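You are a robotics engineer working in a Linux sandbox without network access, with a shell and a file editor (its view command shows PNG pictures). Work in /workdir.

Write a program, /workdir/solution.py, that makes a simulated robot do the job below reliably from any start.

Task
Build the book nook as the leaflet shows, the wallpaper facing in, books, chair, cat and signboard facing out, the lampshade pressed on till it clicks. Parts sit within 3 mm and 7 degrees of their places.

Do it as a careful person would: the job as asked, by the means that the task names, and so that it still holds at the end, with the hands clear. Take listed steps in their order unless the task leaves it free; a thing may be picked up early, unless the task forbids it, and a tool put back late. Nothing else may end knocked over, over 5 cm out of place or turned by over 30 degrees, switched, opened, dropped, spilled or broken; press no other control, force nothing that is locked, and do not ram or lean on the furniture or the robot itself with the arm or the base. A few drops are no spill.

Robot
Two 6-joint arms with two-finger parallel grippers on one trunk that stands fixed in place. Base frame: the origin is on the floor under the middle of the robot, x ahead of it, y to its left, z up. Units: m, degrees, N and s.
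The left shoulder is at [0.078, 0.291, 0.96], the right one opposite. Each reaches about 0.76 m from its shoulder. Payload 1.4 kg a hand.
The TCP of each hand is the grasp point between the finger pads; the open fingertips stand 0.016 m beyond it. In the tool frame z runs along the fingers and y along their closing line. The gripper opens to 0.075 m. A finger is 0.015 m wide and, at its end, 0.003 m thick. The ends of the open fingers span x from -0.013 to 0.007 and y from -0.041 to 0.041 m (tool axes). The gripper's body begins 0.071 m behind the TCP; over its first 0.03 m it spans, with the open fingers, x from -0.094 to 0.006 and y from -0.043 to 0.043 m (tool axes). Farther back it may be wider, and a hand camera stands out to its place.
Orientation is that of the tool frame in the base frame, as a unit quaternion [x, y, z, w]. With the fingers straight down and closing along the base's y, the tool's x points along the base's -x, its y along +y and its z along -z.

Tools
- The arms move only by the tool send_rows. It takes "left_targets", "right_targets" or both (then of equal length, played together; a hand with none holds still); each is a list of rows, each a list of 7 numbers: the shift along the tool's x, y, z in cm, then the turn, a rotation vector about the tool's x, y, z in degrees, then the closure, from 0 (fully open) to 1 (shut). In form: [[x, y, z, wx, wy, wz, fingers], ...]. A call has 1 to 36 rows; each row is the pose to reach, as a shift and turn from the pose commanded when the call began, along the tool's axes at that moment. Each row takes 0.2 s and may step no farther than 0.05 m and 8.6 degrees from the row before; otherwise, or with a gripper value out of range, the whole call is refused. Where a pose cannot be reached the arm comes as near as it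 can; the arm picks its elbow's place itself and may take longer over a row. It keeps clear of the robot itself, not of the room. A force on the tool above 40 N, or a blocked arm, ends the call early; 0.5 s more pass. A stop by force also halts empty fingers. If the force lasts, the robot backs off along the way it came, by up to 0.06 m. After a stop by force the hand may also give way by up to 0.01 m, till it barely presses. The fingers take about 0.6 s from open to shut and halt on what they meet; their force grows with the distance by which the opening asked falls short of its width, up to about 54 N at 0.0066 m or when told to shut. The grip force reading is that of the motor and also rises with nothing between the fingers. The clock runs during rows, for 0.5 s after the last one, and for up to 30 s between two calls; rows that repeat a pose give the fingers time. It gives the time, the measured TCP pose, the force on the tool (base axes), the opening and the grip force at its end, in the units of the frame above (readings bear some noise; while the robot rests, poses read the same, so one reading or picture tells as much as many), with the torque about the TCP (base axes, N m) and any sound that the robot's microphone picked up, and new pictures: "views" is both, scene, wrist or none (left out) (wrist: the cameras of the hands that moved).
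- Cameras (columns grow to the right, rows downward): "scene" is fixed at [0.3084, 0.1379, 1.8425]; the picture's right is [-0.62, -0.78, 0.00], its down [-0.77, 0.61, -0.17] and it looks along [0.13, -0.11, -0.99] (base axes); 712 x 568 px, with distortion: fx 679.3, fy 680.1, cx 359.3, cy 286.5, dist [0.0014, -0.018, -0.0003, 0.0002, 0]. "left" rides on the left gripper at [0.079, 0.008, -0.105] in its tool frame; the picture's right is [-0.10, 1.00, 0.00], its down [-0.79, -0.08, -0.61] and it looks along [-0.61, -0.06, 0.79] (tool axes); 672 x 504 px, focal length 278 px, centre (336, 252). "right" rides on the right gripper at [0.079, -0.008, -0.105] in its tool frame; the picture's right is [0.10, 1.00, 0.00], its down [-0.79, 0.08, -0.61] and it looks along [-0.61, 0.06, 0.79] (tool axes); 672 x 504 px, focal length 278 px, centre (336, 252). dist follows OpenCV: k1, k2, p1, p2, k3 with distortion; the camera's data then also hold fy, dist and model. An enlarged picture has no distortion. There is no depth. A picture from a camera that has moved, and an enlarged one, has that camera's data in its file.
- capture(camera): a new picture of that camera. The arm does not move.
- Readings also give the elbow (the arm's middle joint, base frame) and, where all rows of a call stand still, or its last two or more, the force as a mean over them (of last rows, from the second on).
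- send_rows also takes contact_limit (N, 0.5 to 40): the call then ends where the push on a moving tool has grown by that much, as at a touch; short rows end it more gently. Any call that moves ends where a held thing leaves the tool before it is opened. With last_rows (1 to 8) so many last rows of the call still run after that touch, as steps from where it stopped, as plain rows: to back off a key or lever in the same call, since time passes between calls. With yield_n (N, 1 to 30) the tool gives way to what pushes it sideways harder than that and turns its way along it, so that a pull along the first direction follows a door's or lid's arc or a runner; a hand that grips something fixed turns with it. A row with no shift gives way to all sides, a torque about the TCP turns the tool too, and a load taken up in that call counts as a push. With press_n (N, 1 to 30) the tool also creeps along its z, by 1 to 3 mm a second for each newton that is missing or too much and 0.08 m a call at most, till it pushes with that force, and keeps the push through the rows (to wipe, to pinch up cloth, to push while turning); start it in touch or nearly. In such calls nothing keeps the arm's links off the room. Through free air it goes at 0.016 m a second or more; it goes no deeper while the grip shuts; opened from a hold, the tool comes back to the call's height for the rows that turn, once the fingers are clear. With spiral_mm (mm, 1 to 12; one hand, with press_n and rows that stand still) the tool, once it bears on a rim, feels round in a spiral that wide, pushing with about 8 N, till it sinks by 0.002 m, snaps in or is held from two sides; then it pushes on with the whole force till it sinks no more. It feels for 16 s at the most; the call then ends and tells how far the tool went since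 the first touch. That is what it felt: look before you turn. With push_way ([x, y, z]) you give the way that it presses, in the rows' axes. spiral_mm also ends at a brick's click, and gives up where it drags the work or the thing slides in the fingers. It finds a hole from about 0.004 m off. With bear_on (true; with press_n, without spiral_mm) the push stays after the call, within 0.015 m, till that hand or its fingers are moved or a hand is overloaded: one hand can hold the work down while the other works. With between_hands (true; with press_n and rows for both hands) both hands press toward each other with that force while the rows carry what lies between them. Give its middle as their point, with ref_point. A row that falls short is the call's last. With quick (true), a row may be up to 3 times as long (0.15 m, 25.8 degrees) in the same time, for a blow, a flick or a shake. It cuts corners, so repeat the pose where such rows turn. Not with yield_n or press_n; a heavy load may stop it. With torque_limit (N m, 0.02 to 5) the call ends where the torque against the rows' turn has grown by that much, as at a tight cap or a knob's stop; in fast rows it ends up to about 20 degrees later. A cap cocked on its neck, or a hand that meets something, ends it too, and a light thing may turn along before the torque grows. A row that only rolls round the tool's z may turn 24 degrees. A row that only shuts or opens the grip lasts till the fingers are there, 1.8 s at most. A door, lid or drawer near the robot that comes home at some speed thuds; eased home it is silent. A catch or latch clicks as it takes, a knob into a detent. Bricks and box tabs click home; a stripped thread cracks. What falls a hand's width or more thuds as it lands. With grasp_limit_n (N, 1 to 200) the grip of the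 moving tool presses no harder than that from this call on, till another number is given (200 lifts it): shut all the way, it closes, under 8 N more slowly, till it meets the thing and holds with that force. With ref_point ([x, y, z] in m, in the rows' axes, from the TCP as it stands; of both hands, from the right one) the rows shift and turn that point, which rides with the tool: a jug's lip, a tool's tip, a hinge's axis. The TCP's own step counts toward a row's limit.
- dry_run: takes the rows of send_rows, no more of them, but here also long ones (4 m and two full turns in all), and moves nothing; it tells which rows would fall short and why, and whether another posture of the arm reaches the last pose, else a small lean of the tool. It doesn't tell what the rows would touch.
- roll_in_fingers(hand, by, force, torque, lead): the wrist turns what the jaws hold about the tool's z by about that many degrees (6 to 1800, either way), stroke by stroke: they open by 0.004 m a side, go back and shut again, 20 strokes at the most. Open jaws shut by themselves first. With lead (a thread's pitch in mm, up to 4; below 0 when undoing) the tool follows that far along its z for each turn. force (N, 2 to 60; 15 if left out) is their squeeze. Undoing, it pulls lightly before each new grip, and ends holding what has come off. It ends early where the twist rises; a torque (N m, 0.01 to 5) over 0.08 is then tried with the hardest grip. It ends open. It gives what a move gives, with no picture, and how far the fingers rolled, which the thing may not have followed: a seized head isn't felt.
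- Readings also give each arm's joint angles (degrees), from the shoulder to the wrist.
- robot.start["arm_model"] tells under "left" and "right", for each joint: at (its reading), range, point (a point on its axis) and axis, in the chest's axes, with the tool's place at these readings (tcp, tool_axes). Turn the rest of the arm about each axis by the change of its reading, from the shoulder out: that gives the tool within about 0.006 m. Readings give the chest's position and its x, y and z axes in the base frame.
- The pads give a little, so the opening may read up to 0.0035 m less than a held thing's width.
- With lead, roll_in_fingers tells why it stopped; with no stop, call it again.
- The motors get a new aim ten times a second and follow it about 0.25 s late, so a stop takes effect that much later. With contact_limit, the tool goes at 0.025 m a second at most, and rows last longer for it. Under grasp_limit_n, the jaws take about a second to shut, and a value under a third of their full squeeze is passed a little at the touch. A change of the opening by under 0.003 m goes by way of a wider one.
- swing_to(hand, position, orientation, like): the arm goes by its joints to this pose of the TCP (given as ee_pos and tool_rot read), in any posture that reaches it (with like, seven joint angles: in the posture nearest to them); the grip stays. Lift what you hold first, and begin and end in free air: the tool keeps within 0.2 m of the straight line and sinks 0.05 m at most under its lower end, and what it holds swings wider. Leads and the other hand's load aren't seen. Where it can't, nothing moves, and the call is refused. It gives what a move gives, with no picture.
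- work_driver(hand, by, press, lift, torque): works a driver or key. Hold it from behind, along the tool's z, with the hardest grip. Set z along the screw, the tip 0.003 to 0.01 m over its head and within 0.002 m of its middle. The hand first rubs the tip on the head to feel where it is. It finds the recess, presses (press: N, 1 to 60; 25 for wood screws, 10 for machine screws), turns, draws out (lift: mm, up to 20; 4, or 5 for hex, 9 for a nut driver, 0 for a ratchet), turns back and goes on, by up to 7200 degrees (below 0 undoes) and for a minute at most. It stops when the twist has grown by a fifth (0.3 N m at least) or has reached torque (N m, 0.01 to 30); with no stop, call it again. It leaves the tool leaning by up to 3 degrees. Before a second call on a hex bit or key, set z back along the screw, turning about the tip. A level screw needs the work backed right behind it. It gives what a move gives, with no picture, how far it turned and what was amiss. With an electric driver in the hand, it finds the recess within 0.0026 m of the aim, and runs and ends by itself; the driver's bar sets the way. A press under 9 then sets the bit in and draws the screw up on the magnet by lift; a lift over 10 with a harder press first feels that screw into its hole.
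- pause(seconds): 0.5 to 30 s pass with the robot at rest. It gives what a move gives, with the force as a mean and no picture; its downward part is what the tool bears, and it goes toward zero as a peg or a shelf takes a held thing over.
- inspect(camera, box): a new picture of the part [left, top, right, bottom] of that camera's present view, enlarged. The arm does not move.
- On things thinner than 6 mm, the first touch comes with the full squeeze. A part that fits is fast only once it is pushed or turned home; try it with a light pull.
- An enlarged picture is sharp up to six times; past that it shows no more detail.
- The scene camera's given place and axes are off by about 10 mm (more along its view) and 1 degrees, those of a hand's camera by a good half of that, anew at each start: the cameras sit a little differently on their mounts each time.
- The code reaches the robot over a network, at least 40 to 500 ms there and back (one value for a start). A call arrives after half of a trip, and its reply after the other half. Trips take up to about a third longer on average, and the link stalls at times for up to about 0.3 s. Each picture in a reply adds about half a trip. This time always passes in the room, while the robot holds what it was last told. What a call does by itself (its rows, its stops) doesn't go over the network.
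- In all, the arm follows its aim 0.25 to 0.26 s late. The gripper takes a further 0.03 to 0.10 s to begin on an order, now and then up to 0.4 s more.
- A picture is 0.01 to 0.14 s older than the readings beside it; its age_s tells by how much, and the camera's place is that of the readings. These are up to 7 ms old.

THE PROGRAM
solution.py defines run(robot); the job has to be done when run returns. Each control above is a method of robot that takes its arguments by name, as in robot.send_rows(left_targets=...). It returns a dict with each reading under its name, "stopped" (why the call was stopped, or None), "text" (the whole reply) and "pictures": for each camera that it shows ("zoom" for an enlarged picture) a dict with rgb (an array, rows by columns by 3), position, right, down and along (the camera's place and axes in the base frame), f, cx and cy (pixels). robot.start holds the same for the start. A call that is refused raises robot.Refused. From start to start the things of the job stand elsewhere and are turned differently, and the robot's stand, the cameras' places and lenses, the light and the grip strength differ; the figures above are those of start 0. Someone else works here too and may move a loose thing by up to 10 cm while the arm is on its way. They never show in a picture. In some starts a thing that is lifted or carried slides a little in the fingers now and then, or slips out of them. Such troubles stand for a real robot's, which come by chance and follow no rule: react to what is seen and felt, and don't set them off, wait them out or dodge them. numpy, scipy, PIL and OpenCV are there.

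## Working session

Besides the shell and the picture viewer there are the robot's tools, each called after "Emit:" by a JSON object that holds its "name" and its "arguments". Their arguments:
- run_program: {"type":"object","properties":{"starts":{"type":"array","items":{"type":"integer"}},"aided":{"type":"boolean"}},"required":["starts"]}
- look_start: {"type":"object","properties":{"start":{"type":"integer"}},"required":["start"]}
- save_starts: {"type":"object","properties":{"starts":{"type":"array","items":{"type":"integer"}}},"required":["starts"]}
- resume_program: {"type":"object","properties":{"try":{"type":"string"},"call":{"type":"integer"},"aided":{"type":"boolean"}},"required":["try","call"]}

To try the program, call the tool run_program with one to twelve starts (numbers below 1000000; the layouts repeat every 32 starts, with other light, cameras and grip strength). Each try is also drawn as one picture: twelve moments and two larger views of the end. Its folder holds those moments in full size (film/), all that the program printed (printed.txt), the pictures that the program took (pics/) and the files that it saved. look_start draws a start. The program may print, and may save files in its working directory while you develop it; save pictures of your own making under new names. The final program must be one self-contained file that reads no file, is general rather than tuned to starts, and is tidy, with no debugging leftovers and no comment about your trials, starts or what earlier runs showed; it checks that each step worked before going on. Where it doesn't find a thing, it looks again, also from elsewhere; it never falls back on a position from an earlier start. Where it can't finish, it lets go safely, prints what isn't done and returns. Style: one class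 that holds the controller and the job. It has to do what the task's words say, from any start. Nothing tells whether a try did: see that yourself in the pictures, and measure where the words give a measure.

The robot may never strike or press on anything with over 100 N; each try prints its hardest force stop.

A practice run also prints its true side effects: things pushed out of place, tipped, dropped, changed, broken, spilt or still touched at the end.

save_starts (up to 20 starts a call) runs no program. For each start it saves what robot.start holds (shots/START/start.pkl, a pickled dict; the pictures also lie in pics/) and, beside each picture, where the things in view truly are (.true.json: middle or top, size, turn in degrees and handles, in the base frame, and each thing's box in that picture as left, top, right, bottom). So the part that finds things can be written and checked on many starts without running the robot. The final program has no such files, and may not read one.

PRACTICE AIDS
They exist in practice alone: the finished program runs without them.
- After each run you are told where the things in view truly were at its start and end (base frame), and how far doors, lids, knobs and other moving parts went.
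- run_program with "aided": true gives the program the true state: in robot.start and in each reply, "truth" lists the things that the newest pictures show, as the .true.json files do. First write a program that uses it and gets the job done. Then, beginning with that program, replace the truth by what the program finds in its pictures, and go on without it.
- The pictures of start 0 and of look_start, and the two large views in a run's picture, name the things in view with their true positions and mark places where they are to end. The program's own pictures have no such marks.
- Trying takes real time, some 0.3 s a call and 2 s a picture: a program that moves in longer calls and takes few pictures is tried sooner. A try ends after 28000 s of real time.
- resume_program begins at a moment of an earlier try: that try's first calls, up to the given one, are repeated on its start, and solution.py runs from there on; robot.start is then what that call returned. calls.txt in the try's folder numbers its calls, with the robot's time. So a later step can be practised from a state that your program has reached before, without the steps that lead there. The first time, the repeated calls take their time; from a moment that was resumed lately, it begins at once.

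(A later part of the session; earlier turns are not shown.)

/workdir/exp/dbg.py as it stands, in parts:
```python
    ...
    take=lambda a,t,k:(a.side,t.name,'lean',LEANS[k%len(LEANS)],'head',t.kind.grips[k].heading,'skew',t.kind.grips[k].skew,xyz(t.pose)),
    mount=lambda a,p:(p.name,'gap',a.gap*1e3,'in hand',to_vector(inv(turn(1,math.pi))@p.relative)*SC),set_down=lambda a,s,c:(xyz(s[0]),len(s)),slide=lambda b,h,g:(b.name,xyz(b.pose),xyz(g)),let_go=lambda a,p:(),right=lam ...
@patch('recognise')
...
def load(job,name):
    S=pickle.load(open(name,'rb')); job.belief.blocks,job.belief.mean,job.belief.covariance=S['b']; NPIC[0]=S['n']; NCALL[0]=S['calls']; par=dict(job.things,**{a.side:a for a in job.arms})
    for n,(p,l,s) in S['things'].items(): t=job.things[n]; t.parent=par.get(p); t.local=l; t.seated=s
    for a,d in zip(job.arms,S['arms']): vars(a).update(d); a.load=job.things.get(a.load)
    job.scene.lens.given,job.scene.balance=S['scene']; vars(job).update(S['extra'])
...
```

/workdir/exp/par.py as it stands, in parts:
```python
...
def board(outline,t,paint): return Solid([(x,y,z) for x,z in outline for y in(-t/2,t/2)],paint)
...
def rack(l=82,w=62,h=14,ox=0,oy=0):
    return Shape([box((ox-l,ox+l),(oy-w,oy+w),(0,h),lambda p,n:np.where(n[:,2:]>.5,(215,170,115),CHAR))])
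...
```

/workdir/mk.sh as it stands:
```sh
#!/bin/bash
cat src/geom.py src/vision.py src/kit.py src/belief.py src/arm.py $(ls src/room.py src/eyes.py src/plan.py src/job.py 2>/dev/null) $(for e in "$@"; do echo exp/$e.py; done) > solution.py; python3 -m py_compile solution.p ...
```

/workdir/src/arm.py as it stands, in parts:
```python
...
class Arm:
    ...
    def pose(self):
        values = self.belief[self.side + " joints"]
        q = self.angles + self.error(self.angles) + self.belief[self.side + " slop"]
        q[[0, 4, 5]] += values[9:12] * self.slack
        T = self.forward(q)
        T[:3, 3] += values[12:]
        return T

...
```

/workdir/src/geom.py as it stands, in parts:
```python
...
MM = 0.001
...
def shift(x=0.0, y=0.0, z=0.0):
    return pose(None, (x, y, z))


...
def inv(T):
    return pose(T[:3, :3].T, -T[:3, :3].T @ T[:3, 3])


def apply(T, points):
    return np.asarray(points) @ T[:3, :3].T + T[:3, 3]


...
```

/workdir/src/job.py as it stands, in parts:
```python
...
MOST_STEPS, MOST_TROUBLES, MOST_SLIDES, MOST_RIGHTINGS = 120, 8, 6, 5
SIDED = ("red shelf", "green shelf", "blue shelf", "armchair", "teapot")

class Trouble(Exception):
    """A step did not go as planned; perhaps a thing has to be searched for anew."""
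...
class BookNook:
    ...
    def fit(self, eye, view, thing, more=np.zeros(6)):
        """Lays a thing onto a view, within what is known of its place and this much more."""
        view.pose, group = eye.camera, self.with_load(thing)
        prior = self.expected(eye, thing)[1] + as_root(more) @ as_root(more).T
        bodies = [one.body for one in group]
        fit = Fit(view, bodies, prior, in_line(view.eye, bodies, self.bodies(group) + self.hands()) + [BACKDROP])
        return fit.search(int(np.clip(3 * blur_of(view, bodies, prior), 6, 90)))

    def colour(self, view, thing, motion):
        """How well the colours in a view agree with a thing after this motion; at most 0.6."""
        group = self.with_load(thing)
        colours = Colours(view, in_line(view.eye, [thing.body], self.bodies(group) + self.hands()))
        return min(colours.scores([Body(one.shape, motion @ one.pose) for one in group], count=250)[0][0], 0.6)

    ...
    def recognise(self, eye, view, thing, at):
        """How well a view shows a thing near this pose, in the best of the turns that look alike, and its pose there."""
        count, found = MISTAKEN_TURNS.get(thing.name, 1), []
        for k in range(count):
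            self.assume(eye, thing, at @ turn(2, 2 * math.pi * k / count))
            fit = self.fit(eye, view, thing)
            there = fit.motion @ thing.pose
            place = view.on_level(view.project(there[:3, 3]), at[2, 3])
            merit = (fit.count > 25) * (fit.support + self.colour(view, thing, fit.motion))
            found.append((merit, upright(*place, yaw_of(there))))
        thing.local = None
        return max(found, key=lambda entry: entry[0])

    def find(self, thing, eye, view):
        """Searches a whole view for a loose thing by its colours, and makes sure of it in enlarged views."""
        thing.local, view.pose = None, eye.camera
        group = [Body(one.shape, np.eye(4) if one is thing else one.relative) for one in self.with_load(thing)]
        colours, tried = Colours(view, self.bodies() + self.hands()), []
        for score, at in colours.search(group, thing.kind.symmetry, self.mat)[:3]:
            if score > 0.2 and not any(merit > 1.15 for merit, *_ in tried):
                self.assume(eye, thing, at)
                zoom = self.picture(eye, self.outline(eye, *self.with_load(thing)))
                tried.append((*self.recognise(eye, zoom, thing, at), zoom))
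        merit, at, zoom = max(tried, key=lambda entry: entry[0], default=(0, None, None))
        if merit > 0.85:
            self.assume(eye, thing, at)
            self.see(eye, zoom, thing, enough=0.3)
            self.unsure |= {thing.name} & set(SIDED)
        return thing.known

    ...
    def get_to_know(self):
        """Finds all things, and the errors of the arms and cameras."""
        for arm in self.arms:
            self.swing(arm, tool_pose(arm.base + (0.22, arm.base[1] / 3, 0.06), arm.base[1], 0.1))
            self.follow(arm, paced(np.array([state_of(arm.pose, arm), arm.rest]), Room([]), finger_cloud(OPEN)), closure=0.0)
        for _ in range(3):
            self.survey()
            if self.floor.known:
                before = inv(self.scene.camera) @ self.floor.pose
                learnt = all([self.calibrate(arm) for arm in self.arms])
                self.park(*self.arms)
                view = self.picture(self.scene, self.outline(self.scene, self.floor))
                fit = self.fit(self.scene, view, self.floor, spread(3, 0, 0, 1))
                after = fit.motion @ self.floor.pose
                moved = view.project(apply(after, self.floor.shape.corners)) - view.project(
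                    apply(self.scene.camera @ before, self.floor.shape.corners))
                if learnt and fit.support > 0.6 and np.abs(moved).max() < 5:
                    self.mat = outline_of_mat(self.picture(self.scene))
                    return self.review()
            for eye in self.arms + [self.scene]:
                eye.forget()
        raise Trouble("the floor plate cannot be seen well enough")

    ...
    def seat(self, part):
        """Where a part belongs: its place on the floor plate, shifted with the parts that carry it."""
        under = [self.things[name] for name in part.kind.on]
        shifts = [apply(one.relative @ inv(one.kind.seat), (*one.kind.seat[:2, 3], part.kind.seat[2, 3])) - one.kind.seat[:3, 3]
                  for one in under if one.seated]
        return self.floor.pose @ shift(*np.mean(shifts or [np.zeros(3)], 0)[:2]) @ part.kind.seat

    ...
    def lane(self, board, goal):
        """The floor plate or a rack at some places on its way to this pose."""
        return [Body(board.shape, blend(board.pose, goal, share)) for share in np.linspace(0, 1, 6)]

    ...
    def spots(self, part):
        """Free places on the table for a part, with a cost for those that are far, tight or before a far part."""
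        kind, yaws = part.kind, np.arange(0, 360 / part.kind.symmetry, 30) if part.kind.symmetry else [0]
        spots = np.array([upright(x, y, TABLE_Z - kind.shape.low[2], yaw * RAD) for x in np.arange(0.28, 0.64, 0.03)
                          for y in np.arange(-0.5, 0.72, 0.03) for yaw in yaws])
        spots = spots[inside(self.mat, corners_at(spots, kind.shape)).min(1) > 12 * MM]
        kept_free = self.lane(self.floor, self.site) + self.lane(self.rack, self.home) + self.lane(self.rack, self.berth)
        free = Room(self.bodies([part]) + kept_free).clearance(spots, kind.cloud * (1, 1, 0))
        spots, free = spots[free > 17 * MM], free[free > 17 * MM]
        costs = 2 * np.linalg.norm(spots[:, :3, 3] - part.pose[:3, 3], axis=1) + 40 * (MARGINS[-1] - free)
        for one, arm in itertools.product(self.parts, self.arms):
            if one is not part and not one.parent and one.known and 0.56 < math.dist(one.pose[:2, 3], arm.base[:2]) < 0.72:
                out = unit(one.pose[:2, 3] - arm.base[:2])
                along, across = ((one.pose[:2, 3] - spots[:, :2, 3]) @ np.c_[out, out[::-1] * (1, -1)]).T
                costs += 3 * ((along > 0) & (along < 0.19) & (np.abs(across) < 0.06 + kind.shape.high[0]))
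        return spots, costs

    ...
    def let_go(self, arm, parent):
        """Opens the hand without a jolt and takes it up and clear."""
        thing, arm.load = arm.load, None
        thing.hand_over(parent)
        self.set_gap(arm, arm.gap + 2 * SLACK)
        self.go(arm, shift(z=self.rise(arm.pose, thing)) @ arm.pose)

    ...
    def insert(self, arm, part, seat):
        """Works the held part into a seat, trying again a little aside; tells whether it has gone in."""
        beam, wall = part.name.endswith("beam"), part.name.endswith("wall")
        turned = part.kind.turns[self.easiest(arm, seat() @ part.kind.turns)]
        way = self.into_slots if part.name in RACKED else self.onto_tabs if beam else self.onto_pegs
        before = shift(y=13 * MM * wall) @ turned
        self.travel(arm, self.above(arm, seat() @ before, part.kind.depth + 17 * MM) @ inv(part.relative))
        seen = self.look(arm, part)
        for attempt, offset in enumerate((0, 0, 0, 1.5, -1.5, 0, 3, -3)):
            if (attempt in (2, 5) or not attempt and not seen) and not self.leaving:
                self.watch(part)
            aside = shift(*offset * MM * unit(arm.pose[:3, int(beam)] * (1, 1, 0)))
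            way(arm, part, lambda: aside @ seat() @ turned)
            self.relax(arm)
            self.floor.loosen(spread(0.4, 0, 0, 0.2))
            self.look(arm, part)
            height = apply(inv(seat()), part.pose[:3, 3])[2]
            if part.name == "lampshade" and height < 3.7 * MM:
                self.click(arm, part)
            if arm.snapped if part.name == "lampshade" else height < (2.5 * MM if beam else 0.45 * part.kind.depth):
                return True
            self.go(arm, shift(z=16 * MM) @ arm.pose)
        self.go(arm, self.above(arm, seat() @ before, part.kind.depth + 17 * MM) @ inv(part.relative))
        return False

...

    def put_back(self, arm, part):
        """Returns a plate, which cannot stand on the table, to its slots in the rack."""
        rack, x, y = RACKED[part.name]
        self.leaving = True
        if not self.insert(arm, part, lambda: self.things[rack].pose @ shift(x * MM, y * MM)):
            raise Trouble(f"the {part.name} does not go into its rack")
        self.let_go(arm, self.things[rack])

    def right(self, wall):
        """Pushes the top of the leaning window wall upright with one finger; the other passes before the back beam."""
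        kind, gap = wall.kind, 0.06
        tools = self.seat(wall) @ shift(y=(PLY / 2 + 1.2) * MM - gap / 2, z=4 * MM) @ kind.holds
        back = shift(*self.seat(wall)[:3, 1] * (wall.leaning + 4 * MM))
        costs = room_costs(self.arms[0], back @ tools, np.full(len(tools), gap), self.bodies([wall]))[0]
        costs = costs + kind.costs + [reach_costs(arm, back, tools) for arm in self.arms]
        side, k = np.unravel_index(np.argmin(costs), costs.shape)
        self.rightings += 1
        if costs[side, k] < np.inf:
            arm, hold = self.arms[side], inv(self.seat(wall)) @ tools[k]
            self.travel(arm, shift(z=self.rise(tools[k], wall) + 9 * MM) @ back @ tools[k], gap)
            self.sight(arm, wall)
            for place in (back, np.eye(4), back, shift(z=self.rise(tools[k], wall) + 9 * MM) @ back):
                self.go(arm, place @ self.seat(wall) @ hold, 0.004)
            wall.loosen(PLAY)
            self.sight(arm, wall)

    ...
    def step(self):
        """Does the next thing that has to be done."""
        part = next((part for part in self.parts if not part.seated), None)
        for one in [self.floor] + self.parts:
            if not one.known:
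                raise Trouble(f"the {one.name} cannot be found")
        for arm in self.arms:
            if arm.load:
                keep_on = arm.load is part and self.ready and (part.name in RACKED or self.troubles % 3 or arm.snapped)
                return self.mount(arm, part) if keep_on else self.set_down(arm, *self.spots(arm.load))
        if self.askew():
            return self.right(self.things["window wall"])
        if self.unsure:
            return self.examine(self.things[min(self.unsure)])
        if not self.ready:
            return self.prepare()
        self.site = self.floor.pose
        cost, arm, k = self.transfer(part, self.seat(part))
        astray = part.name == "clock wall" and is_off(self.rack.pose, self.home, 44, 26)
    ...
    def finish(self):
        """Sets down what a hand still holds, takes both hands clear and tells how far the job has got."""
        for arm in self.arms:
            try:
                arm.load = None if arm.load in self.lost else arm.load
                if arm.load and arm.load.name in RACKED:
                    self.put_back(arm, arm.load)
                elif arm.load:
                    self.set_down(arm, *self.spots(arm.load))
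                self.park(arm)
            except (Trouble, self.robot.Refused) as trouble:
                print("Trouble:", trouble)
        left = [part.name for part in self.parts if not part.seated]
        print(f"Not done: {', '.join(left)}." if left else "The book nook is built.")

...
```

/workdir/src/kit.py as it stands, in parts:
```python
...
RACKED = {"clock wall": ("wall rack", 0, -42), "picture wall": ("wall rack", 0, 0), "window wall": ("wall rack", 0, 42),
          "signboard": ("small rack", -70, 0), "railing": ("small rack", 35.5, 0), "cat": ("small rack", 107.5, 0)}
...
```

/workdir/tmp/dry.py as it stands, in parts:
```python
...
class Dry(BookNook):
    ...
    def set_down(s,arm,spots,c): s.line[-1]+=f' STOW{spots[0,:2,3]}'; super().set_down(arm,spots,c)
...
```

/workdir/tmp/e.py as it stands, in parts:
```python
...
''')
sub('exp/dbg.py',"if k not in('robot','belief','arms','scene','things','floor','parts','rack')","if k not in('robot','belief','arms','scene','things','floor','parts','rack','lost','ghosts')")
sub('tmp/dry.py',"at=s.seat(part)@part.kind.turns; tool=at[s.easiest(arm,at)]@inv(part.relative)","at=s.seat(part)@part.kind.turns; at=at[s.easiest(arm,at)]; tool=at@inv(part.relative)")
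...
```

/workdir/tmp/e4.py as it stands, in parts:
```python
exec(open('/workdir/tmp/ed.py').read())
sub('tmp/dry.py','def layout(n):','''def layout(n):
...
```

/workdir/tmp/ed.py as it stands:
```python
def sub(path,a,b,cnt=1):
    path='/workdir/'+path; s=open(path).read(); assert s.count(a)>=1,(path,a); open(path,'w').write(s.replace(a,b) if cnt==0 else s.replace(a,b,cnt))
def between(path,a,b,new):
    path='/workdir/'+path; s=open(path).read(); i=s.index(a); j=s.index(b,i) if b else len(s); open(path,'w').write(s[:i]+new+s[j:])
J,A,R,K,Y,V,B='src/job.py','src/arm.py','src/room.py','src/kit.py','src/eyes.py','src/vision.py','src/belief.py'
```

```bash
cd /workdir; grep "TRIAL\|ST \|END\|TROUBLE" runs/030_start42/log.txt | cut -c1-200 | head -150
```

```text
TRIAL in 0
   ST 1 d [ 0.3 -1.4  8.6  6.  -0.  -0.2]
   ST 0.7 y [-0.9  1.8  8.8  5.9 -0.1  2. ]
   ST 0.5 d [-0.   1.9  3.6  6.   0.1 -1.8]
   ST 4 d [ 0.2  2.1 -1.  -0.8  0.4 -0.1]
   END [-0.8  0.1  0.1 -0.8  0.5  0.2]
TRIAL in -1.5
   ST 1 d [ 2.5 -4.8  9.   6.2 -0.1 -0.2]
   ST 0.7 y [ 0.5  2.5  8.3  6.  -0.1  2.1]
   ST 0.5 d [ 0.6  2.4  1.8  5.6 -0.3 -1.7]
   ST 4 d [ 0.7  2.7 -0.3 -0.9 -0.1  0.1]
   END [ 0.1  0.5  0.5 -0.8 -0.1  0.2]
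TRIAL in 1
   ST 1 d [-0.6 -1.4  8.8  6.1 -0.1  0.1]
   ST 0.7 y [0.  2.4 7.9 6.4 0.1 2.1]
   ST 0.5 d [ 1.2  2.8  2.1  6.1 -0.4 -1.9]
   ST 4 d [ 0.7  2.8 -0.6 -0.6 -0.   0. ]
   END [ 0.32  0.46  0.46 -0.48 -0.07  0.33]
TRIAL in 0
   ST 1 d [ 1.5 -1.3  8.4  6.1  0.1 -0.2]
   ST 0.7 y [ 1.8  0.8  8.9  6.4 -0.3  1.5]
   ST 0.5 d [ 0.5  0.5  7.6  6.3 -0.2 -1.7]
   ST 1.4 y [-2.   4.4  8.6  5.6  0.1 -1.6]
   ST 0.5 d [-0.4  2.3  2.6  5.8  0.2  1.2]
   ST 4 d [ 0.7  2.7 -0.5 -0.7 -0.2  0.3]
   END [ 0.1  0.5  0.3 -0.5 -0.2  0.7]
TRIAL out 0
   ST 1 d [-0.6 -2.1  4.7 -6.2 -0.2  0. ]
   ST 0.7 y [ 1.2 -2.5  4.5 -7.2  0.   1.1]
   ST 0.5 d [-1.  -2.   2.1 -7.  -0.  -1.3]
   ST 4 d [-0.3 -1.9 -1.1 -0.  -0.2  0.4]
   END [ 0.19 -0.39  0.31  0.11 -0.16  0.49]
TRIAL out -1.5
   ST 1 d [-0.1 -2.8  8.9 -6.  -0.2  0.2]
   ST 0.7 y [ 1.3 -1.   8.8 -6.2 -0.2  1.5]
   ST 0.5 d [-0.7 -2.   2.  -6.5 -0.1 -1.5]
   ST 4 d [-0.8 -1.4 -0.9 -0.  -0.3  0.1]
   END [ 0.23 -0.28  0.37  0.15 -0.22 -0.01]
TRIAL out 1
   ST 1 d [-1.2 -1.2  7.6 -5.9  0.   0. ]
   ST 0.7 y [ 0.2 -1.6  5.  -7.1  0.1  1.3]
   ST 0.5 d [-1.1 -1.4  2.  -6.9  0.1 -1.2]
   ST 4 d [-0.4 -1.4 -0.8 -0.4 -0.2  0.4]
   END [ 0.2 -0.4  0.5 -0.2 -0.2  0.6]
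TRIAL out 0
   ST 1 d [ 0.2 -2.9  8.9 -6.1  0.  -0.1]
   ST 0.7 y [-0.2 -0.6  8.4 -6.4 -0.3  1.8]
   ST 0.5 d [-0.4 -1.4  2.8 -6.8  0.  -1.7]
   ST 4 d [-0.4 -1.6 -0.7 -0.1 -0.2  0.2]
   END [ 0.14 -0.32  0.47  0.07 -0.19  0.27]
TRIAL tan 0
   ST 1 d [-1.1 -0.7  4.3 -6.   0.2  0.1]
   ST 0.7 y [-1.9  2.4  5.2 -5.9 -0.1  1.4]
   ST 0.5 d [-1.8  2.5  2.9 -6.   0.5 -1.3]
   ST 4 d [-2.3  2.2 -1.5  0.5  0.2 -0.1]
   END [-1.  -0.2 -0.2  0.6  0.1 -0.7]
TRIAL tan -1.5
   ST 1 d [ 0.5 -3.1  8.9 -6.1 -0.2  0. ]
   ST 0.7 y [ 0.4  1.9  8.8 -5.9 -0.3  1.8]
   ST 0.5 d [-0.7  1.5  2.2 -6.   0.4 -1.5]
   ST 4 d [-1.6  1.3 -1.4  0.4  0.3  0.1]
   END [-1.  -0.2 -0.4  0.4  0.3 -0.1]
TRIAL tan 1
   ST 1 d [ 0.6 -0.8  5.4 -6.  -0.2 -0.1]
   ST 0.7 y [ 0.1  2.3  5.1 -6.1 -0.4  1.2]
   ST 0.5 d [ 0.5  3.6  2.5 -6.2  0.1 -1.2]
   ST 4 d [-0.5  2.6 -0.9  0.1  0.   0.3]
   END [ 0.6 -0.1  0.3  0.1 -0.1 -0. ]
TRIAL tan 0
   ST 1 d [ 0.3 -2.3  8.  -5.9  0.2  0. ]
   ST 0.7 y [-0.   1.6  7.9 -5.9  0.1  1.8]
   ST 0.5 d [-1.2  2.2  2.9 -6.3  0.5 -1.4]
   ST 4 d [-2.6  1.4 -1.6  0.2  0.3  0.1]
   END [-1.9 -0.2 -0.5  0.2  0.3 -0.2]
TRIAL tan- 0
   ST 1 d [ 0.4 -3.8  8.5  6.  -0.1  0.2]
   ST 0.7 y [-0.8  0.2  7.3  6.2  0.3  1.9]
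   ST 0.5 d [-1.3 -0.6  2.1  6.1  0.  -1.4]
   ST 4 d [-2.1  0.3 -2.2 -0.2  0.5  0.1]
   END [-1.6  0.3 -0.5 -0.3  0.5  0.2]
TRIAL tan- -1.5
   ST 1 d [ 0.5 -1.8  8.7  5.9 -0.1 -0.4]
   ST 0.7 y [0.1 0.  7.  5.9 0.4 2. ]
   ST 0.5 d [-0.9 -0.3  3.1  6.   0.3 -1.5]
   ST 4 d [-1.6 -0.1 -1.8 -0.2  0.6  0.2]
   END [-1.   0.3 -0.7 -0.4  0.5  0.1]
TRIAL tan- 1
   ST 1 d [ 4.2 -0.2  8.2  5.7 -0.8  0. ]
   ST 0.7 y [ 3.9  1.   8.2  6.4 -0.7  1.8]
   ST 0.5 d [ 3.8  1.   7.7  6.2 -0.7 -1.9]
   ST 1.4 y [ 1.2  9.9 10.2  4.8 -0.2 -2.3]
   END [ 0.6 11.3 10.4  4.8  0.  -2.3]
TRIAL tan- 0
   ST 1 d [ 1.3 -1.2  8.1  5.9 -0.3 -0.1]
   ST 0.7 y [0.8 0.6 6.7 6.3 0.1 1.8]
   ST 0.5 d [-1.3  0.4  3.4  6.   0.3 -1.7]
   ST 4 d [-2.8  0.8 -1.9 -0.3  0.9  0.1]
   END [-1.9  0.4 -0.7 -0.5  0.7  0.1]
END t426 c286 p95 cpu25 ['cat', 'back beam', 'front beam']
```

```bash
cd /workdir; cat tmp/dry.py | head -80; ls runs/*/end.pkl | wc -l; python3 - <<'E'
import pickle,glob,numpy as np,math,os
for f in sorted(glob.glob('/workdir/runs/*/end.pkl')):
    try:
        import sys; sys.path.insert(0,'/workdir/tmp')
        S=pickle.load(open(f,'rb')); P=S['layout']['poses']
    except Exception as e: print(f,'ERR',str(e)[:50]); continue
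    def s(n): 
        T=P.get(n); return 'None'.ljust(18) if T is None else f'{T[0,3]*1e3:5.0f} {T[1,3]*1e3:5.0f} {math.degrees(math.atan2(T[1,0],T[0,0])):6.0f}'
    print(f.split('/')[3],'|',s('leaflet'),'|',s('wall rack'),'|',s('small rack'),'|',s('floor'))
E
```

```text
# kinematic dry run of the plan with perfect sight
exec(open('/workdir/tmp/new.py').read())
class Kin:
    class Refused(Exception): pass
    def __init__(s,n): s.start=pickle.load(open(f'/workdir/shots/{n if os.path.exists(f"/workdir/shots/{n}") else 0}/start.pkl','rb')); s.t=0
Arm.bend=lambda *a:np.zeros(6); Arm.learn_lag=lambda *a:None
class Dry(BookNook):
    def send(s,arm,aims,closure=None):
        arm.closure=arm.closure if closure is None else closure
        arm.aim=aims[-1]; arm.angles=arm.solve(arm.aim)[0]; arm.snapped=arm.load is not None and arm.load.name=='lampshade' and abs(arm.load.pose[2,3]-.817)<.002; s.robot.t+=.2*len(aims)+.7
        arm.gap=max(OPEN*(1-arm.closure),getattr(arm,'width',0) if arm.closure==1 else 0)
    def picture(s,*a,**k): s.pics+=1
    def outline(s,*a): pass
    def see(s,*a,**k): return True
    def take(s,arm,thing,k):
        g=thing.kind.grips[k]; arm.width=g.width; c=s.hold_costs(thing,thing.pose,s.bodies([thing]))[s.arms.index(arm),k]
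        s.line.append(f'{thing.name[:8]} {arm.side[0]} l{LEANS[k%len(LEANS)]:.0f} c{c:.1f}'+(f' sk{g.skew}' if g.skew else '')); super().take(arm,thing,k)
    def square_up(s,arm,thing,grip):
        g=SimpleNamespace(**dict(vars(grip),skew=0)); super().square_up(arm,thing,g)
    def drag(s,arm,board,goal): s.push(arm,board,[(goal,1)],step=.006)
    def mount(s,arm,part):
        at=s.seat(part)@part.kind.turns; at=at[s.easiest(arm,at)]; tool=at@inv(part.relative)
        s.line[-1]+=f'+{reach_costs(arm,at[None],inv(part.relative),part.kind.way_in)[0]:.1f}+{room_costs(arm,tool[None],np.array([arm.gap+.008]),s.bodies([part]))[0][0]:.1f}'; super().mount(arm,part)
    def set_down(s,arm,spots,c): s.line[-1]+=f' STOW{spots[0,:2,3]}'; super().set_down(arm,spots,c)
    def slide(s,b,h,goal): a=b.pose; super().slide(b,h,goal); s.line[-1]+=f' SLIDE{a[:2,3]}{yaw_of(a)/RAD:.0f}>{goal[:2,3]}{yaw_of(goal)/RAD:.0f} '
if os.environ.get('FAST'): Dry.way=lambda s,arm,goal,gap: goal[None]
def layout(n):
    L=layout0(n); P=L['poses']
    if abs(yaw_of(P['small rack'])/RAD+90)>90: P['small rack']=P['small rack']@turn(2,math.pi)
    if P['leaflet'][1,3]<-.3: P['leaflet']=upright(.76,-.03,TABLE_Z,-90*RAD)
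    return L
def layout0(n):
    fs=sorted(glob.glob(f'/workdir/runs/*_start{n}/end.pkl'))
    for f in fs[::-1]:
        L=pickle.load(open(f,'rb'))['layout']
        if len(L['poses'])==23 and 'get_to_know ok' in open(f[:-7]+'log.txt').read(): return L
    L=pickle.load(open(f'/workdir/tmp/lay{n}.pkl','rb')); return L
def setup(n,L):
    job=Dry(Kin(n)); job.pics=0; job.line=[]; job.mat=L['mat']
    for name,T in L['poses'].items():
        if name in RACKED: r,x,y=RACKED[name]; job.things[name].put(job.things[r],shift(x*MM,y*MM),spread(1,1,1,1))
        else: job.things[name].put(None,upright(*T[:2,3],TABLE_Z-job.things[name].shape.low[2],yaw_of(T)),spread(1,1,1,1))
    for arm in job.arms: arm.friction*=0; job.send(arm,[poses_of(arm.rest)])
    return job
def dry(n,L):
    job=setup(n,L); t0=time.time()
    try:
        for _ in range(60):
            if all(p.seated for p in job.parts): break
            job.step()
        r='ok'
    except Trouble as e: r='FAIL '+str(e)
    return job,f'{n} {r} sim {job.robot.t:.0f}s pics {job.pics} cpu {time.time()-t0:.0f}s'
if __name__=='__main__':
    for n in map(int,sys.argv[1:]):
        job,r=dry(n,layout(n)); print(r,'\n   ',' | '.join(l for l in job.line if os.environ.get('ALL') or any(w in l for w in('SLIDE','STOW','window','picture','clock','bea','front'))),flush=True)
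35
013_start36 |   673   -21    -94 | None               |   370   291    -92 |   523    39    110
013_start37 |   716   -16   -100 |   543   272     17 |   394   293    -97 |   521    29    -89
014_start32 |   753   119    -93 |   584   304   -102 |   435   373     95 |   571   107    -88
014_start36 |   639    27    -94 |   488   300    -73 |   348   335    -93 |   496    82    109
/workdir/runs/016_start32/end.pkl ERR Ran out of input
/workdir/runs/016_start33/end.pkl ERR Ran out of input
/workdir/runs/016_start38/end.pkl ERR Ran out of input
/workdir/runs/016_start43/end.pkl ERR Ran out of input
017_start32 |   742   133    -92 |   570   315   -101 |   419   381    -84 |   560   117    -87
017_start33 |   619  -454   -179 |   608   225    -91 |   456   221    -79 |   581   -18   -174
017_start38 |   748    49    -85 |   578   406    -66 |   439   438     91 |   570   140   -102
017_start43 |   767   163    -95 |   542   305    -95 |   395   378     91 |   555   109    -92
018_start32 |   743   133    -92 |   571   315   -101 |   420   381    -83 |   561   118    -87
018_start33 |   614  -454   -179 |   608   225    -91 |   456   221    -79 |   581   -18   -174
018_start36 |   647    22    -95 |   501   327     17 |   348   337     87 |   497    83    110
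018_start38 |   748    52    -85 |   577   408    -66 |   437   439     91 |   569   142   -102
018_start41 |   686   -60    -90 |   488   263    -87 |   380   327    -88 |   515    57    -86
018_start43 |   767   162    -95 |   542   305    -95 |   395   378     91 |   555   109    -92
025_start33 |   740    38    -97 |   608   224    -91 |   456   220    -79 |   581   -18   -174
025_start36 |   646    22    -95 |   487   303    107 |   347   338    -93 |   496    84    110
025_start38 |   749    50    -85 |   578   407    -66 |   439   438    -89 |   570   141   -102
025_start43 |   767   163    -95 |   542   306    -95 |   395   379    -89 |   555   109    -92
026_start33 |   619  -454   -179 |   608   225    -91 |   456   221    -79 |   581   -18   -174
026_start35 |   650    54    -91 |   461   319    -77 |   315   306    -91 |   465   106   -178
026_start38 |   750    49    -85 |   579   406    -66 |   440   438    -89 |   570   140   -102
026_start43 |   766   162    -95 |   541   305    -95 |   395   378    -89 |   555   109    -92
027_start32 |   743   132    -92 |   572   314   -101 |   421   380    -84 |   561   117    -87
027_start34 |   757   123    -98 |   621   300    -72 |   489   376    -92 |   550    90    -91
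027_start36 |   639    30    -94 |   488   302    -73 |   348   337    -93 |   497    83    110
027_start37 |   717   -16   -100 |   530   249    -73 |   394   294    -97 |   522    30    -89
027_start39 |   722    70    -85 |   494   250    -82 |   359   304    -93 |   549    40    -69
027_start42 |   676    18    -93 |   556   237    -94 |   424   250    -80 |   503    15    -90
028_start42 |   676    18    -93 |   556   237    -94 |   424   250    -80 |   504    15    -90
029_start42 |   676    19    -93 |   556   238    -94 |   424   250    -80 |   504    15    -90
030_start42 |   676    18    -93 |   556   237    -94 |   424   250    -80 |   503    14    -90
```

```bash
cd /workdir; grep -n "leaflet" runs/026_start33/log.txt | head -20;  grep -n "leaflet" runs/025_start33/log.txt | head -20; ls runs/026_start33 | head -20; cat src/eyes.py
```

```text
15:      fit p4 s leaflet 0.68 n145 d [-22.8   6.6   0.2   0.    0.   -0.4] sd [11.2 10.5  1.4  0.1  0.1  2.7] 0.1s
16:    recognise leaflet 1.16 [ 593.9 -455.5  740.  -179.4]
17:      fit p4 s leaflet 0.50 n204 d [-18.5   0.   -0.   -0.   -0.   -0. ] sd [11.3 10.5  1.5  0.1  0.1  2.7] 0.2s
12:      fit p4 s leaflet 0.56 n181 d [15.3  4.7  0.6  0.  -0.   0.5] sd [11.5 10.5  1.6  0.1  0.1  2.7] 0.2s
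13:    recognise leaflet 1.03 [ 634.4 -456.2  740.  -179.4]
14:      fit p5 s leaflet 0.54 n131 d [-23.   10.    0.8   0.    0.   -2.8] sd [12.1 10.6  1.6  0.1  0.1  2.7] 0.1s
15:    recognise leaflet 0.981 [ 801.9 -454.5  740.  -179.4]
16:      fit p6 s leaflet 0.99 n500 d [-2.   8.9  3.3  0.3  0.5 -2.8] sd [10.9 11.8  1.1  0.1  0.1  2.7] 0.2s
17:    recognise leaflet 1.44 [735.3  36.1 740.  -96.9]
18:      fit p6 s leaflet 0.99 n500 d [ 1.2 -1.8  3.3  0.3  0.5 -0. ] sd [11.1 11.7  1.1  0.1  0.1  2.7] 0.2s
calls.txt
end.pkl
film.png
fits.pkl
last.pkl
log.txt
p002.jpg
p003.jpg
p004.jpg
p005.jpg
p006.jpg
p007.jpg
p008.jpg
p009.jpg
p010.jpg
p011.jpg
p012.jpg
p013.jpg
p014.jpg
p015.jpg


# ---------------------------------------------------------------- looking

def in_line(eye, targets, bodies):
    """The bodies that may stand before or right behind the targets, seen from the eye."""
    def cone(body):
        to = apply(body.pose, (body.shape.low + body.shape.high) / 2) - eye
        radius, distance = np.linalg.norm(body.shape.high - body.shape.low) / 2, np.linalg.norm(to)
        return to / distance, math.asin(radius / distance) if radius < distance else math.pi

    cones = [cone(target) for target in targets]
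    return [body for body in bodies for other, wide in [cone(body)]
            if any(math.acos(np.clip(way @ other, -1, 1)) < width + wide + 0.02 for way, width in cones)]


def blur_of(view, bodies, covariance):
    """By how many pixels bodies may stand off their expected place, with this uncertainty of the first."""
    root, frame = np.linalg.cholesky(covariance), bodies[0].pose
    corners = np.concatenate([apply(inv(frame) @ body.pose, body.shape.corners) for body in bodies])
    pixels = view.project(apply(frame, corners))
    seen = view.inside(pixels, -150) | ~view.inside(pixels, -150).any()
    shifts = [view.project(apply(frame @ from_vector(0.1 * v), corners)) - pixels for v in root.T]
    return float(np.median(10 * np.sqrt(np.square(shifts).sum((0, 2)))[seen]))


def with_model_error(fit, eye, body):
    """A fit's evidence and pull, weakened by what the drawn shape may differ from the real one."""
    size = np.linalg.norm(body.shape.high - body.shape.low) / 2
    sight = apply(inv(body.pose), eye)
    error = np.diag(np.r_[np.full(3, 0.1 * MM), np.full(3, 0.12 * MM / size)] ** 2)
    error[:3, :3] += np.outer(sight, sight) * (0.12 * MM / size) ** 2
    weaken = np.linalg.inv(np.eye(6) + fit.evidence @ error)
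    return weaken @ fit.evidence, weaken @ (fit.evidence + fit.prior) @ fit.vector


def mat_balance(rgb):
    """What has to be added to a picture's log colours to give the mat its own colour."""
    level, balance = logs(rgb[::3, ::3]).reshape(-1, 3), np.zeros(3)
    for width in (0.15, 0.1, 0.06):
        mat = (np.abs(chroma(level + balance) - chroma(logs(MAT))) < width).all(1) & (level.mean(1) > 4)
        if mat.mean() > 0.02:
            balance = logs(MAT) - np.median(level[mat], 0)
    return balance


def likeness(level, paint, width=0.1, sheens=(0, 20, 50)):
    """How well log colours agree with a paint, lit or shaded, with or without a sheen: from 0 to 1."""
    red, green, blue = np.moveaxis(level, -1, 0)
    bright = (red + green + blue) / 3
    variance = width ** 2 + (3.5 * np.exp(-bright)) ** 2
    misses = [((red - green - r + g) ** 2 + (blue - green - b + g) ** 2) / variance
              + (np.maximum(np.abs(bright - (r + g + b) / 3 + 0.2) - 0.55, 0) / 0.25) ** 2
              for r, g, b in [logs(np.add(paint, sheen)) for sheen in sheens]]
    return np.exp(-0.5 * np.min(misses, 0))


class Colours:
    """Judges by the colours in a view whether bodies stand at a place. What known bodies cover says nothing."""

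    def __init__(self, view, known):
        self.view, self.level = view, logs(view.smooth) + view.balance
        self.mat = likeness(self.level, MAT, 0.055, (0,))
        covered = np.zeros(self.mat.shape, np.uint8)
        for points in [apply(body.pose, solid.points) for body in known for solid in body.shape.solids]:
            if ((points - view.eye) @ view.pose[:3, 2]).max() > 0.02:
                outline = cv2.convexHull(np.int32(np.clip(view.project(points), -2e4, 2e4) + 0.5))
                cv2.fillConvexPoly(covered, outline, 1)
                cv2.polylines(covered, [outline], True, 1, 2)
        self.open = np.pad(1 - covered[1:-1, 1:-1], 1).astype(np.float32)
        self.maps = {}

    def agreement(self, paint):
        """A map that is high where the view has this paint; a paint of -1 is the mat, and of 0 any other."""
        if paint not in self.maps:
            like = likeness(self.level, paint) if paint[0] > 0 else 0.6
            self.maps[paint] = (self.open * (self.mat if paint[0] < 0 else (1 - self.mat) * like)).ravel()
        return self.maps[paint]

    def cells(self, points, motions):
        """The numbers of the pixels that show each point after each motion."""
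        view = self.view
        rows = np.float32((inv(view.pose) @ motions)[:, :3].transpose(1, 0, 2)).reshape(-1, 4)
        *sides, depth = rows.dot(np.float32(np.c_[points, np.ones(len(points))].T)).reshape(3, len(motions), -1)
        column, row = (np.clip(side / np.maximum(depth, 1e-3) * f + centre + 0.5, 0, size - 1).astype(np.int32)
                       for side, f, centre, size in zip(sides, view.f.tolist(), view.centre.tolist(), view.size.tolist()))
        return row * int(view.size[0]) + column

    def template(self, bodies, count):
        """Points on the bodies as the view would show them, with their paints, and on a rim of mat around them."""
        points = np.concatenate([apply(body.pose, body.shape.points) for body in bodies])
        rim = 3 * MM + 0.04 * np.ptp(points, axis=0).max()
        pixels = self.view.project(np.concatenate([points + rim * way for way in np.r_[np.eye(3), -np.eye(3)]]))
        pixels = np.clip(pixels, -self.view.size, 2 * self.view.size)
        area = max(cv2.contourArea(cv2.convexHull(np.float32(pixels))), 1)
        ticks = [np.arange(a, b + 1, math.sqrt(area / (4 * count))) for a, b in zip(pixels.min(0), pixels.max(0))]
        rays = self.view.rays(np.stack(np.meshgrid(*ticks), -1).reshape(-1, 2))
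        depth, paints, _ = cast(self.view.eye, rays, bodies)
        grown = cast(self.view.eye, rays, bodies, -rim)[0]
        inner, random = np.isfinite(depth), np.random.default_rng(0)
        paints, depth = np.where(inner[:, None], np.nan_to_num(paints), -1), np.where(inner, depth, grown)
        some = np.concatenate([random.permutation(np.flatnonzero(k))[:count] for k in (inner, np.isfinite(grown) & ~inner)])
        return self.view.eye + rays[some] * depth[some, None], paints[some]

    def scores(self, bodies, motions=np.eye(4)[None], count=130):
        """For each motion of the bodies: how well the view agrees with them, and the share of them in sight."""
        points, paints = self.template(bodies, count)
        cells, inner = self.cells(points, motions), paints[:, 0] >= 0
        agreed, seen = np.zeros(cells.shape, np.float32), self.open.ravel()[cells]
        for paint in np.unique(paints, axis=0):
            same = (paints == paint).all(1)
            agreed[:, same] = self.agreement(tuple(paint))[cells[:, same]]
        body, rim = (agreed[:, k].sum(1) / (0.85 * seen[:, k].sum(1) + 0.15 * k.sum() + 1e-6) for k in (inner, ~inner))
        return body * (0.35 + 0.65 * rim), seen[:, inner].sum(1) / max(inner.sum(), 1)

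    def align(self, bodies, at, covariance, tries=400, rounds=5):
        """The score and the pose, near this one, at which the view agrees best with bodies given around the origin."""
        random, mean, root = np.random.default_rng(0), np.zeros(6), np.linalg.cholesky(covariance)
        weigh = np.linalg.inv(root).T
        for _ in range(rounds):
            there, vectors = at @ from_vector(mean), mean + random.normal(size=(tries, 6)) @ root.T
            scores = self.scores([Body(body.shape, there @ body.pose) for body in bodies],
                                 at @ from_vectors(vectors) @ inv(there), 150)[0]
            best = np.argsort(0.002 * np.square(vectors @ weigh).sum(1) - scores)[:tries // 16]
            mean, root = vectors[best].mean(0), np.linalg.cholesky(np.cov(vectors[best].T) + 0.2 * root @ root.T)
        return scores[best].mean(), at @ from_vector(mean)

    def search(self, bodies, symmetry, mat_outline):
        """The likeliest poses on the table, best first, for bodies that are given around the origin."""
        points = np.concatenate([apply(body.pose, body.shape.points) for body in bodies])
        size, z = np.ptp(points, axis=0)[:2], TABLE_Z - points[:, 2].min()
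        pitch = 1.5 * MM + 0.05 * size.min()
        places = np.stack(np.meshgrid(np.arange(0.2, 0.85, pitch), np.arange(-0.65, 0.8, pitch), z), -1).reshape(-1, 3)
        places = places[self.view.inside(self.view.project(places)) & (inside(mat_outline, places) > 4 * MM + 0.2 * size.min())]
        if not len(places):
            return []
        core = [(x, y, points[:, 2].mean()) for x, y in itertools.product(np.linspace(-0.24, 0.24, 4) * size.min(), repeat=2)]
        filled = (self.open * (1 - self.mat)).ravel()[self.cells(core, from_vectors(places))].mean(1)
        places, rough, fine = places[filled >= min(0.3, filled.max())], [], []
        middle, step = places.mean(0), 15 * RAD if size.max() < 0.1 else 10 * RAD
        for yaw in np.arange(0, 2 * math.pi / symmetry - 1e-6, step) if symmetry else [0]:
            there = [Body(body.shape, upright(*middle, yaw) @ body.pose) for body in bodies]
            scores = self.scores(there, from_vectors(places - middle), 50)[0]
            rough += [(scores[k], places[k], yaw) for k in np.argsort(-scores)[:100]]
        deviations = spread(1.5 * pitch / MM, 0.01, 0.01, 12 if symmetry else 0.01)
        while rough and len(fine) < 4:
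            _, place, yaw = max(rough, key=lambda entry: entry[0])
            fine.append(self.align(bodies, upright(*place, yaw), np.diag(deviations ** 2)))
            rough = [entry for entry in rough if math.dist(entry[1], place) > 0.7 * size.min()]
        return sorted(fine, key=lambda entry: -entry[0])


def outline_of_mat(view):
    """Corners of the mat, as far as the view shows it."""
    mat = np.uint8(likeness(logs(view.smooth) + view.balance, MAT, 0.06, (0,)) > 0.4)
    _, labels, stats, _ = cv2.connectedComponentsWithStats(cv2.morphologyEx(mat, cv2.MORPH_OPEN, np.ones((5, 5))))
    areas = stats[1:, cv2.CC_STAT_AREA]
    pixels = np.argwhere(np.isin(labels, 1 + np.flatnonzero(areas > 0.08 * areas.max())))[:, ::-1]
    return view.on_level(cv2.convexHull(np.float32(pixels))[:, 0], TABLE_Z)[:, :2]


def inside(outline, points):
    """How far points lie inside a convex outline, seen from above."""
    planes = ConvexHull(outline).equations
    return -(points[..., :2] @ planes[:, :2].T + planes[:, 2]).max(-1)


def books_in_front(view, shelf):
    """Whether the books are at a shelf's -y, judged by the long side that the view shows."""
    side = np.sign(apply(inv(shelf), view.eye)[1])
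    points = np.stack(np.meshgrid(np.linspace(-22, 22, 60), side * 9.95, np.linspace(10, 22, 7)), -1)[0] * MM
    level = logs(view.sample(view.project(apply(shelf, points))))
    pattern = np.median(np.abs(level[3:] - level[:-3]).mean((0, 2)))
    return (pattern > 0.1) == (side < 0)
```

```bash
cd /workdir; cat > tmp/e1.py <<'E'
exec(open('/workdir/tmp/ed.py').read())
sub(J,'''SIDED = (''','''FRONTED = ("leaflet", "wall rack", "small rack")
SIDED = (''')
sub(J,'''            merit = (fit.count > 25) * (fit.support + self.colour(view, thing, fit.motion))
''','''            merit = (fit.count > 25) * (fit.support + self.colour(view, thing, fit.motion))
            merit -= 0.2 * (thing.name in FRONTED and there[0, 1] < 0.5)
''')
sub(J,'''in the best of the turns that look alike, and its pose there."""''','''in the best of the turns that look alike, and its pose there.

        In doubt, the leaflet and the racks are taken to face the robot, for whom they were set out.
        """''')
sub(J,"thing.kind.symmetry, self.mat)[:3]:","thing.kind.symmetry, self.mat):")
sub(J,'''        kept_free = self.lane(self.floor, self.site) + self.lane(self.rack, self.home) + self.lane(self.rack, self.berth)
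''','''        kept_free = [body for board, goal in ((self.floor, self.site), (self.rack, self.home), (self.rack, self.berth))
                     if board.known for body in self.lane(board, goal)]
''')
between(J,'    def put_back(','    def right(','''    def put_back(self, arm):
        """Returns a held plate, which cannot stand on the table, to its slots in the rack."""
        if arm.load and arm.load.name in RACKED:
            name, x, y = RACKED[arm.load.name]
            rack, self.leaving = self.things[name], True
            if not (rack.known and self.insert(arm, arm.load, lambda: rack.pose @ shift(x * MM, y * MM))):
                raise Trouble(f"the {arm.load.name} does not go into its rack")
            self.let_go(arm, rack)

    def put_aside(self, arm):
        if arm.load:
            self.set_down(arm, *self.spots(arm.load))

''')
sub(J,"else self.set_down(arm, *self.spots(arm.load))\n        if self.askew","else self.put_aside(arm)\n        if self.askew")
between(J,'        for arm in self.arms:\n            try:\n                arm.load = None if','        left = [','''        for arm, action in itertools.product(self.arms, (self.put_back, self.put_aside, self.park)):
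            arm.load = None if arm.load in self.lost else arm.load
            try:
                action(arm)
            except (Trouble, self.robot.Refused) as trouble:
                print("Trouble:", trouble)
''')
sub(J,'''            height = apply(inv(seat()), part.pose[:3, 3])[2]
''','''            *miss, height = apply(inv(seat()), part.pose[:3, 3])
            height += np.inf if math.hypot(*miss) > 5 * MM else 0
''')
sub('exp/dbg.py',",put_back=lambda a,p:(p.name,)","")
E
python3 tmp/e1.py; ./mk.sh dbg; cat tmp/pkg.sh; (time tmp/pkg.sh tmp/dry.py 37 > tmp/d37.txt 2>&1) 2>&1 | grep real & (time tmp/pkg.sh tmp/dry.py 33 34 > tmp/d33.txt 2>&1) 2>&1 | grep real; wait; cat tmp/d37.txt tmp/d33.txt; grep -h "recognise" runs/027*/log.txt | awk '{for(i=1;i<=NF;i++) if($i ~ /^[01]\.[0-9]+$/){print $i; break}}' | sort -n | awk '{printf "%s ",$1}' | cut -c1-900
```

```text
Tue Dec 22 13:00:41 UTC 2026
#!/bin/bash
# run a python script over numbers on two cores
s=$1; shift; echo "$@" | tr ' ' '\n' | OMP_NUM_THREADS=1 OPENBLAS_NUM_THREADS=1 xargs -P2 -n1 python3 $s
real	0m18.426s
real	0m20.911s
37 ok sim 687s pics 151 cpu 17s 
    front be l l15 c0.2 STOW[0.55 0.4 ] | back bea r l8 c0.1 STOW[ 0.43 -0.38] | floor l l15 c0.3 SLIDE[0.52 0.03]-89>[0.39 0.04]-101  | armchair r l15 c0.1 STOW[ 0.52 -0.11] | window w l l38 c0.9+0.5+0.2 | picture  l l15 c0.3+0.1+0.0 | clock wa l l15 c2.6+0.7+0.0 | back bea r l22 c0.1+0.2+1.1 | front be l l15 c0.1+0.2+0.0
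34 ok sim 650s pics 160 cpu 18s 
    front be l l8 c0.2 STOW[0.4  0.31] | back bea l l30 c0.6 STOW[0.58 0.55] | floor l l15 c0.2 SLIDE[0.55 0.09]-91>[0.43 0.1 ]-91  | armchair r l0 c0.4 STOW[ 0.4  -0.29] | clock wa l l38 c1.5 SLIDE[0.62 0.3 ]-72>[0.62 0.27]-12  | window w l l38 c0.6+0.5+0.1 | picture  l l30 c0.3+0.1+0.0 | clock wa l l47 c1.4 SLIDE[0.62 0.27]-12>[0.62 0.29]-80  | clock wa l l43 c4.8 SLIDE[0.62 0.29]-80>[0.59 0.29]-88  | clock wa l l8 c3.0+0.9+0.0 | back bea l l30 c0.4+0.3+1.1 | front be l l8 c0.3+0.2+0.0
33 ok sim 636s pics 160 cpu 20s 
    front be l l8 c0.2 STOW[0.37 0.19] | back bea l l15 c0.2 STOW[0.52 0.4 ] | floor r l30 c0.5 SLIDE[ 0.58 -0.02]-174>[ 0.43 -0.03]-84  | armchair r l15 c0.0 STOW[ 0.55 -0.23] | clock wa l l38 c9.6 sk13 SLIDE[0.61 0.22]-91>[0.59 0.25]-31  | window w l l38 c0.7+1.5+0.1 | picture  l l22 c0.3+0.2+0.0 | clock wa l l22 c0.2 SLIDE[0.59 0.25]-31>[0.57 0.24]-91  | clock wa l l-8 c1.9 SLIDE[0.57 0.24]-91>[0.58 0.24]-115  | clock wa l l50 c2.0+0.8+0.0 | back bea l l30 c0.3+0.3+1.1 | front be l l15 c0.3+0.1+0.0
0.142 0.187 0.335 0.342 0.344 0.362 0.38 0.381 0.388 0.389 0.395 0.398 0.401 0.41 0.419 0.422 0.437 0.439 0.443 0.445 0.451 0.455 0.455 0.459 0.463 0.467 0.474 0.48 0.493 0.497 0.499 0.505 0.505 0.509 0.511 0.515 0.529 0.536 0.538 0.539 0.54 0.543 0.544 0.547 0.549 0.556 0.557 0.564 0.576 0.577 0.579 0.586 0.592 0.598 0.601 0.606 0.624 0.635 0.646 0.679 0.681 0.691 0.699 0.704 0.714 0.718 0.721 0.737 0.754 0.755 0.771 0.78 0.782 0.812 0.817 0.838 0.871 0.878 0.933 0.936 1.09 1.1 1.12 1.14 1.14 1.16 1.19 1.19 1.21 1.23 1.24 1.24 1.25 1.25 1.27 1.28 1.29 1.29 1.3 1.3 1.3 1.31 1.31 1.32 1.33 1.34 1.37 1.37 1.37 1.38 1.38 1.38 1.38 1.39 1.39 1.39 1.41 1.42 1.42 1.42 1.42 1.43 1.43 1.43 1.43 1.44 1.45 1.45 1.45 1.46 1.46 1.46 1.46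 1.46 1.46 1.47 1.47 1.47 1.47 1.47 1.48 1.48 1.48 1.48 1.48 1.48 1.49 1.49 1.49 1.5 1.5 1.5 1.5 1.5 1.5 1.51 1.51 1.51 1.51 1.51 1.51 1.51 1.51 1.52 1.52 1.52 1.52 
```

```bash
cd /workdir; ls -l --time-style=full-iso runs/030_start42 | awk '{print $7,$9}' | sort | sed -n '2,4p;$p'; ls -l --time-style=full-iso runs/029_start42 | awk '{print $7,$9}' | sort | sed -n '2,4p;$p'; ls -ld --time-style=full-iso runs/02[6-9]* runs/03* | awk '{print $7,$9}'; nproc; uptime; df -h /workdir | tail -1
```

```text
00:00:00.000000000 calls.txt
00:00:00.000000000 film.png
12:43:24.611869768 solution.py
12:58:09.102146028 film
00:00:00.000000000 calls.txt
00:00:00.000000000 film.png
12:23:23.549621782 solution.py
12:32:37.574081430 film
12:10:32.966025561 runs/026_start33
12:10:32.958025560 runs/026_start35
12:10:44.682026055 runs/026_start38
12:10:32.974025561 runs/026_start43
12:10:44.698026055 runs/027_start32
12:10:44.694026055 runs/027_start34
12:10:44.690026055 runs/027_start36
12:10:47.002026153 runs/027_start37
12:10:44.686026055 runs/027_start39
12:10:44.686026055 runs/027_start42
12:22:37.938056139 runs/028_start42
12:32:37.602081432 runs/029_start42
12:58:09.130146029 runs/030_start42
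2
 13:01:16 up 51 min,  0 users,  load average: 0.66, 0.19, 0.11
/dev/vda        252G  2.5G   79G   3% /
```

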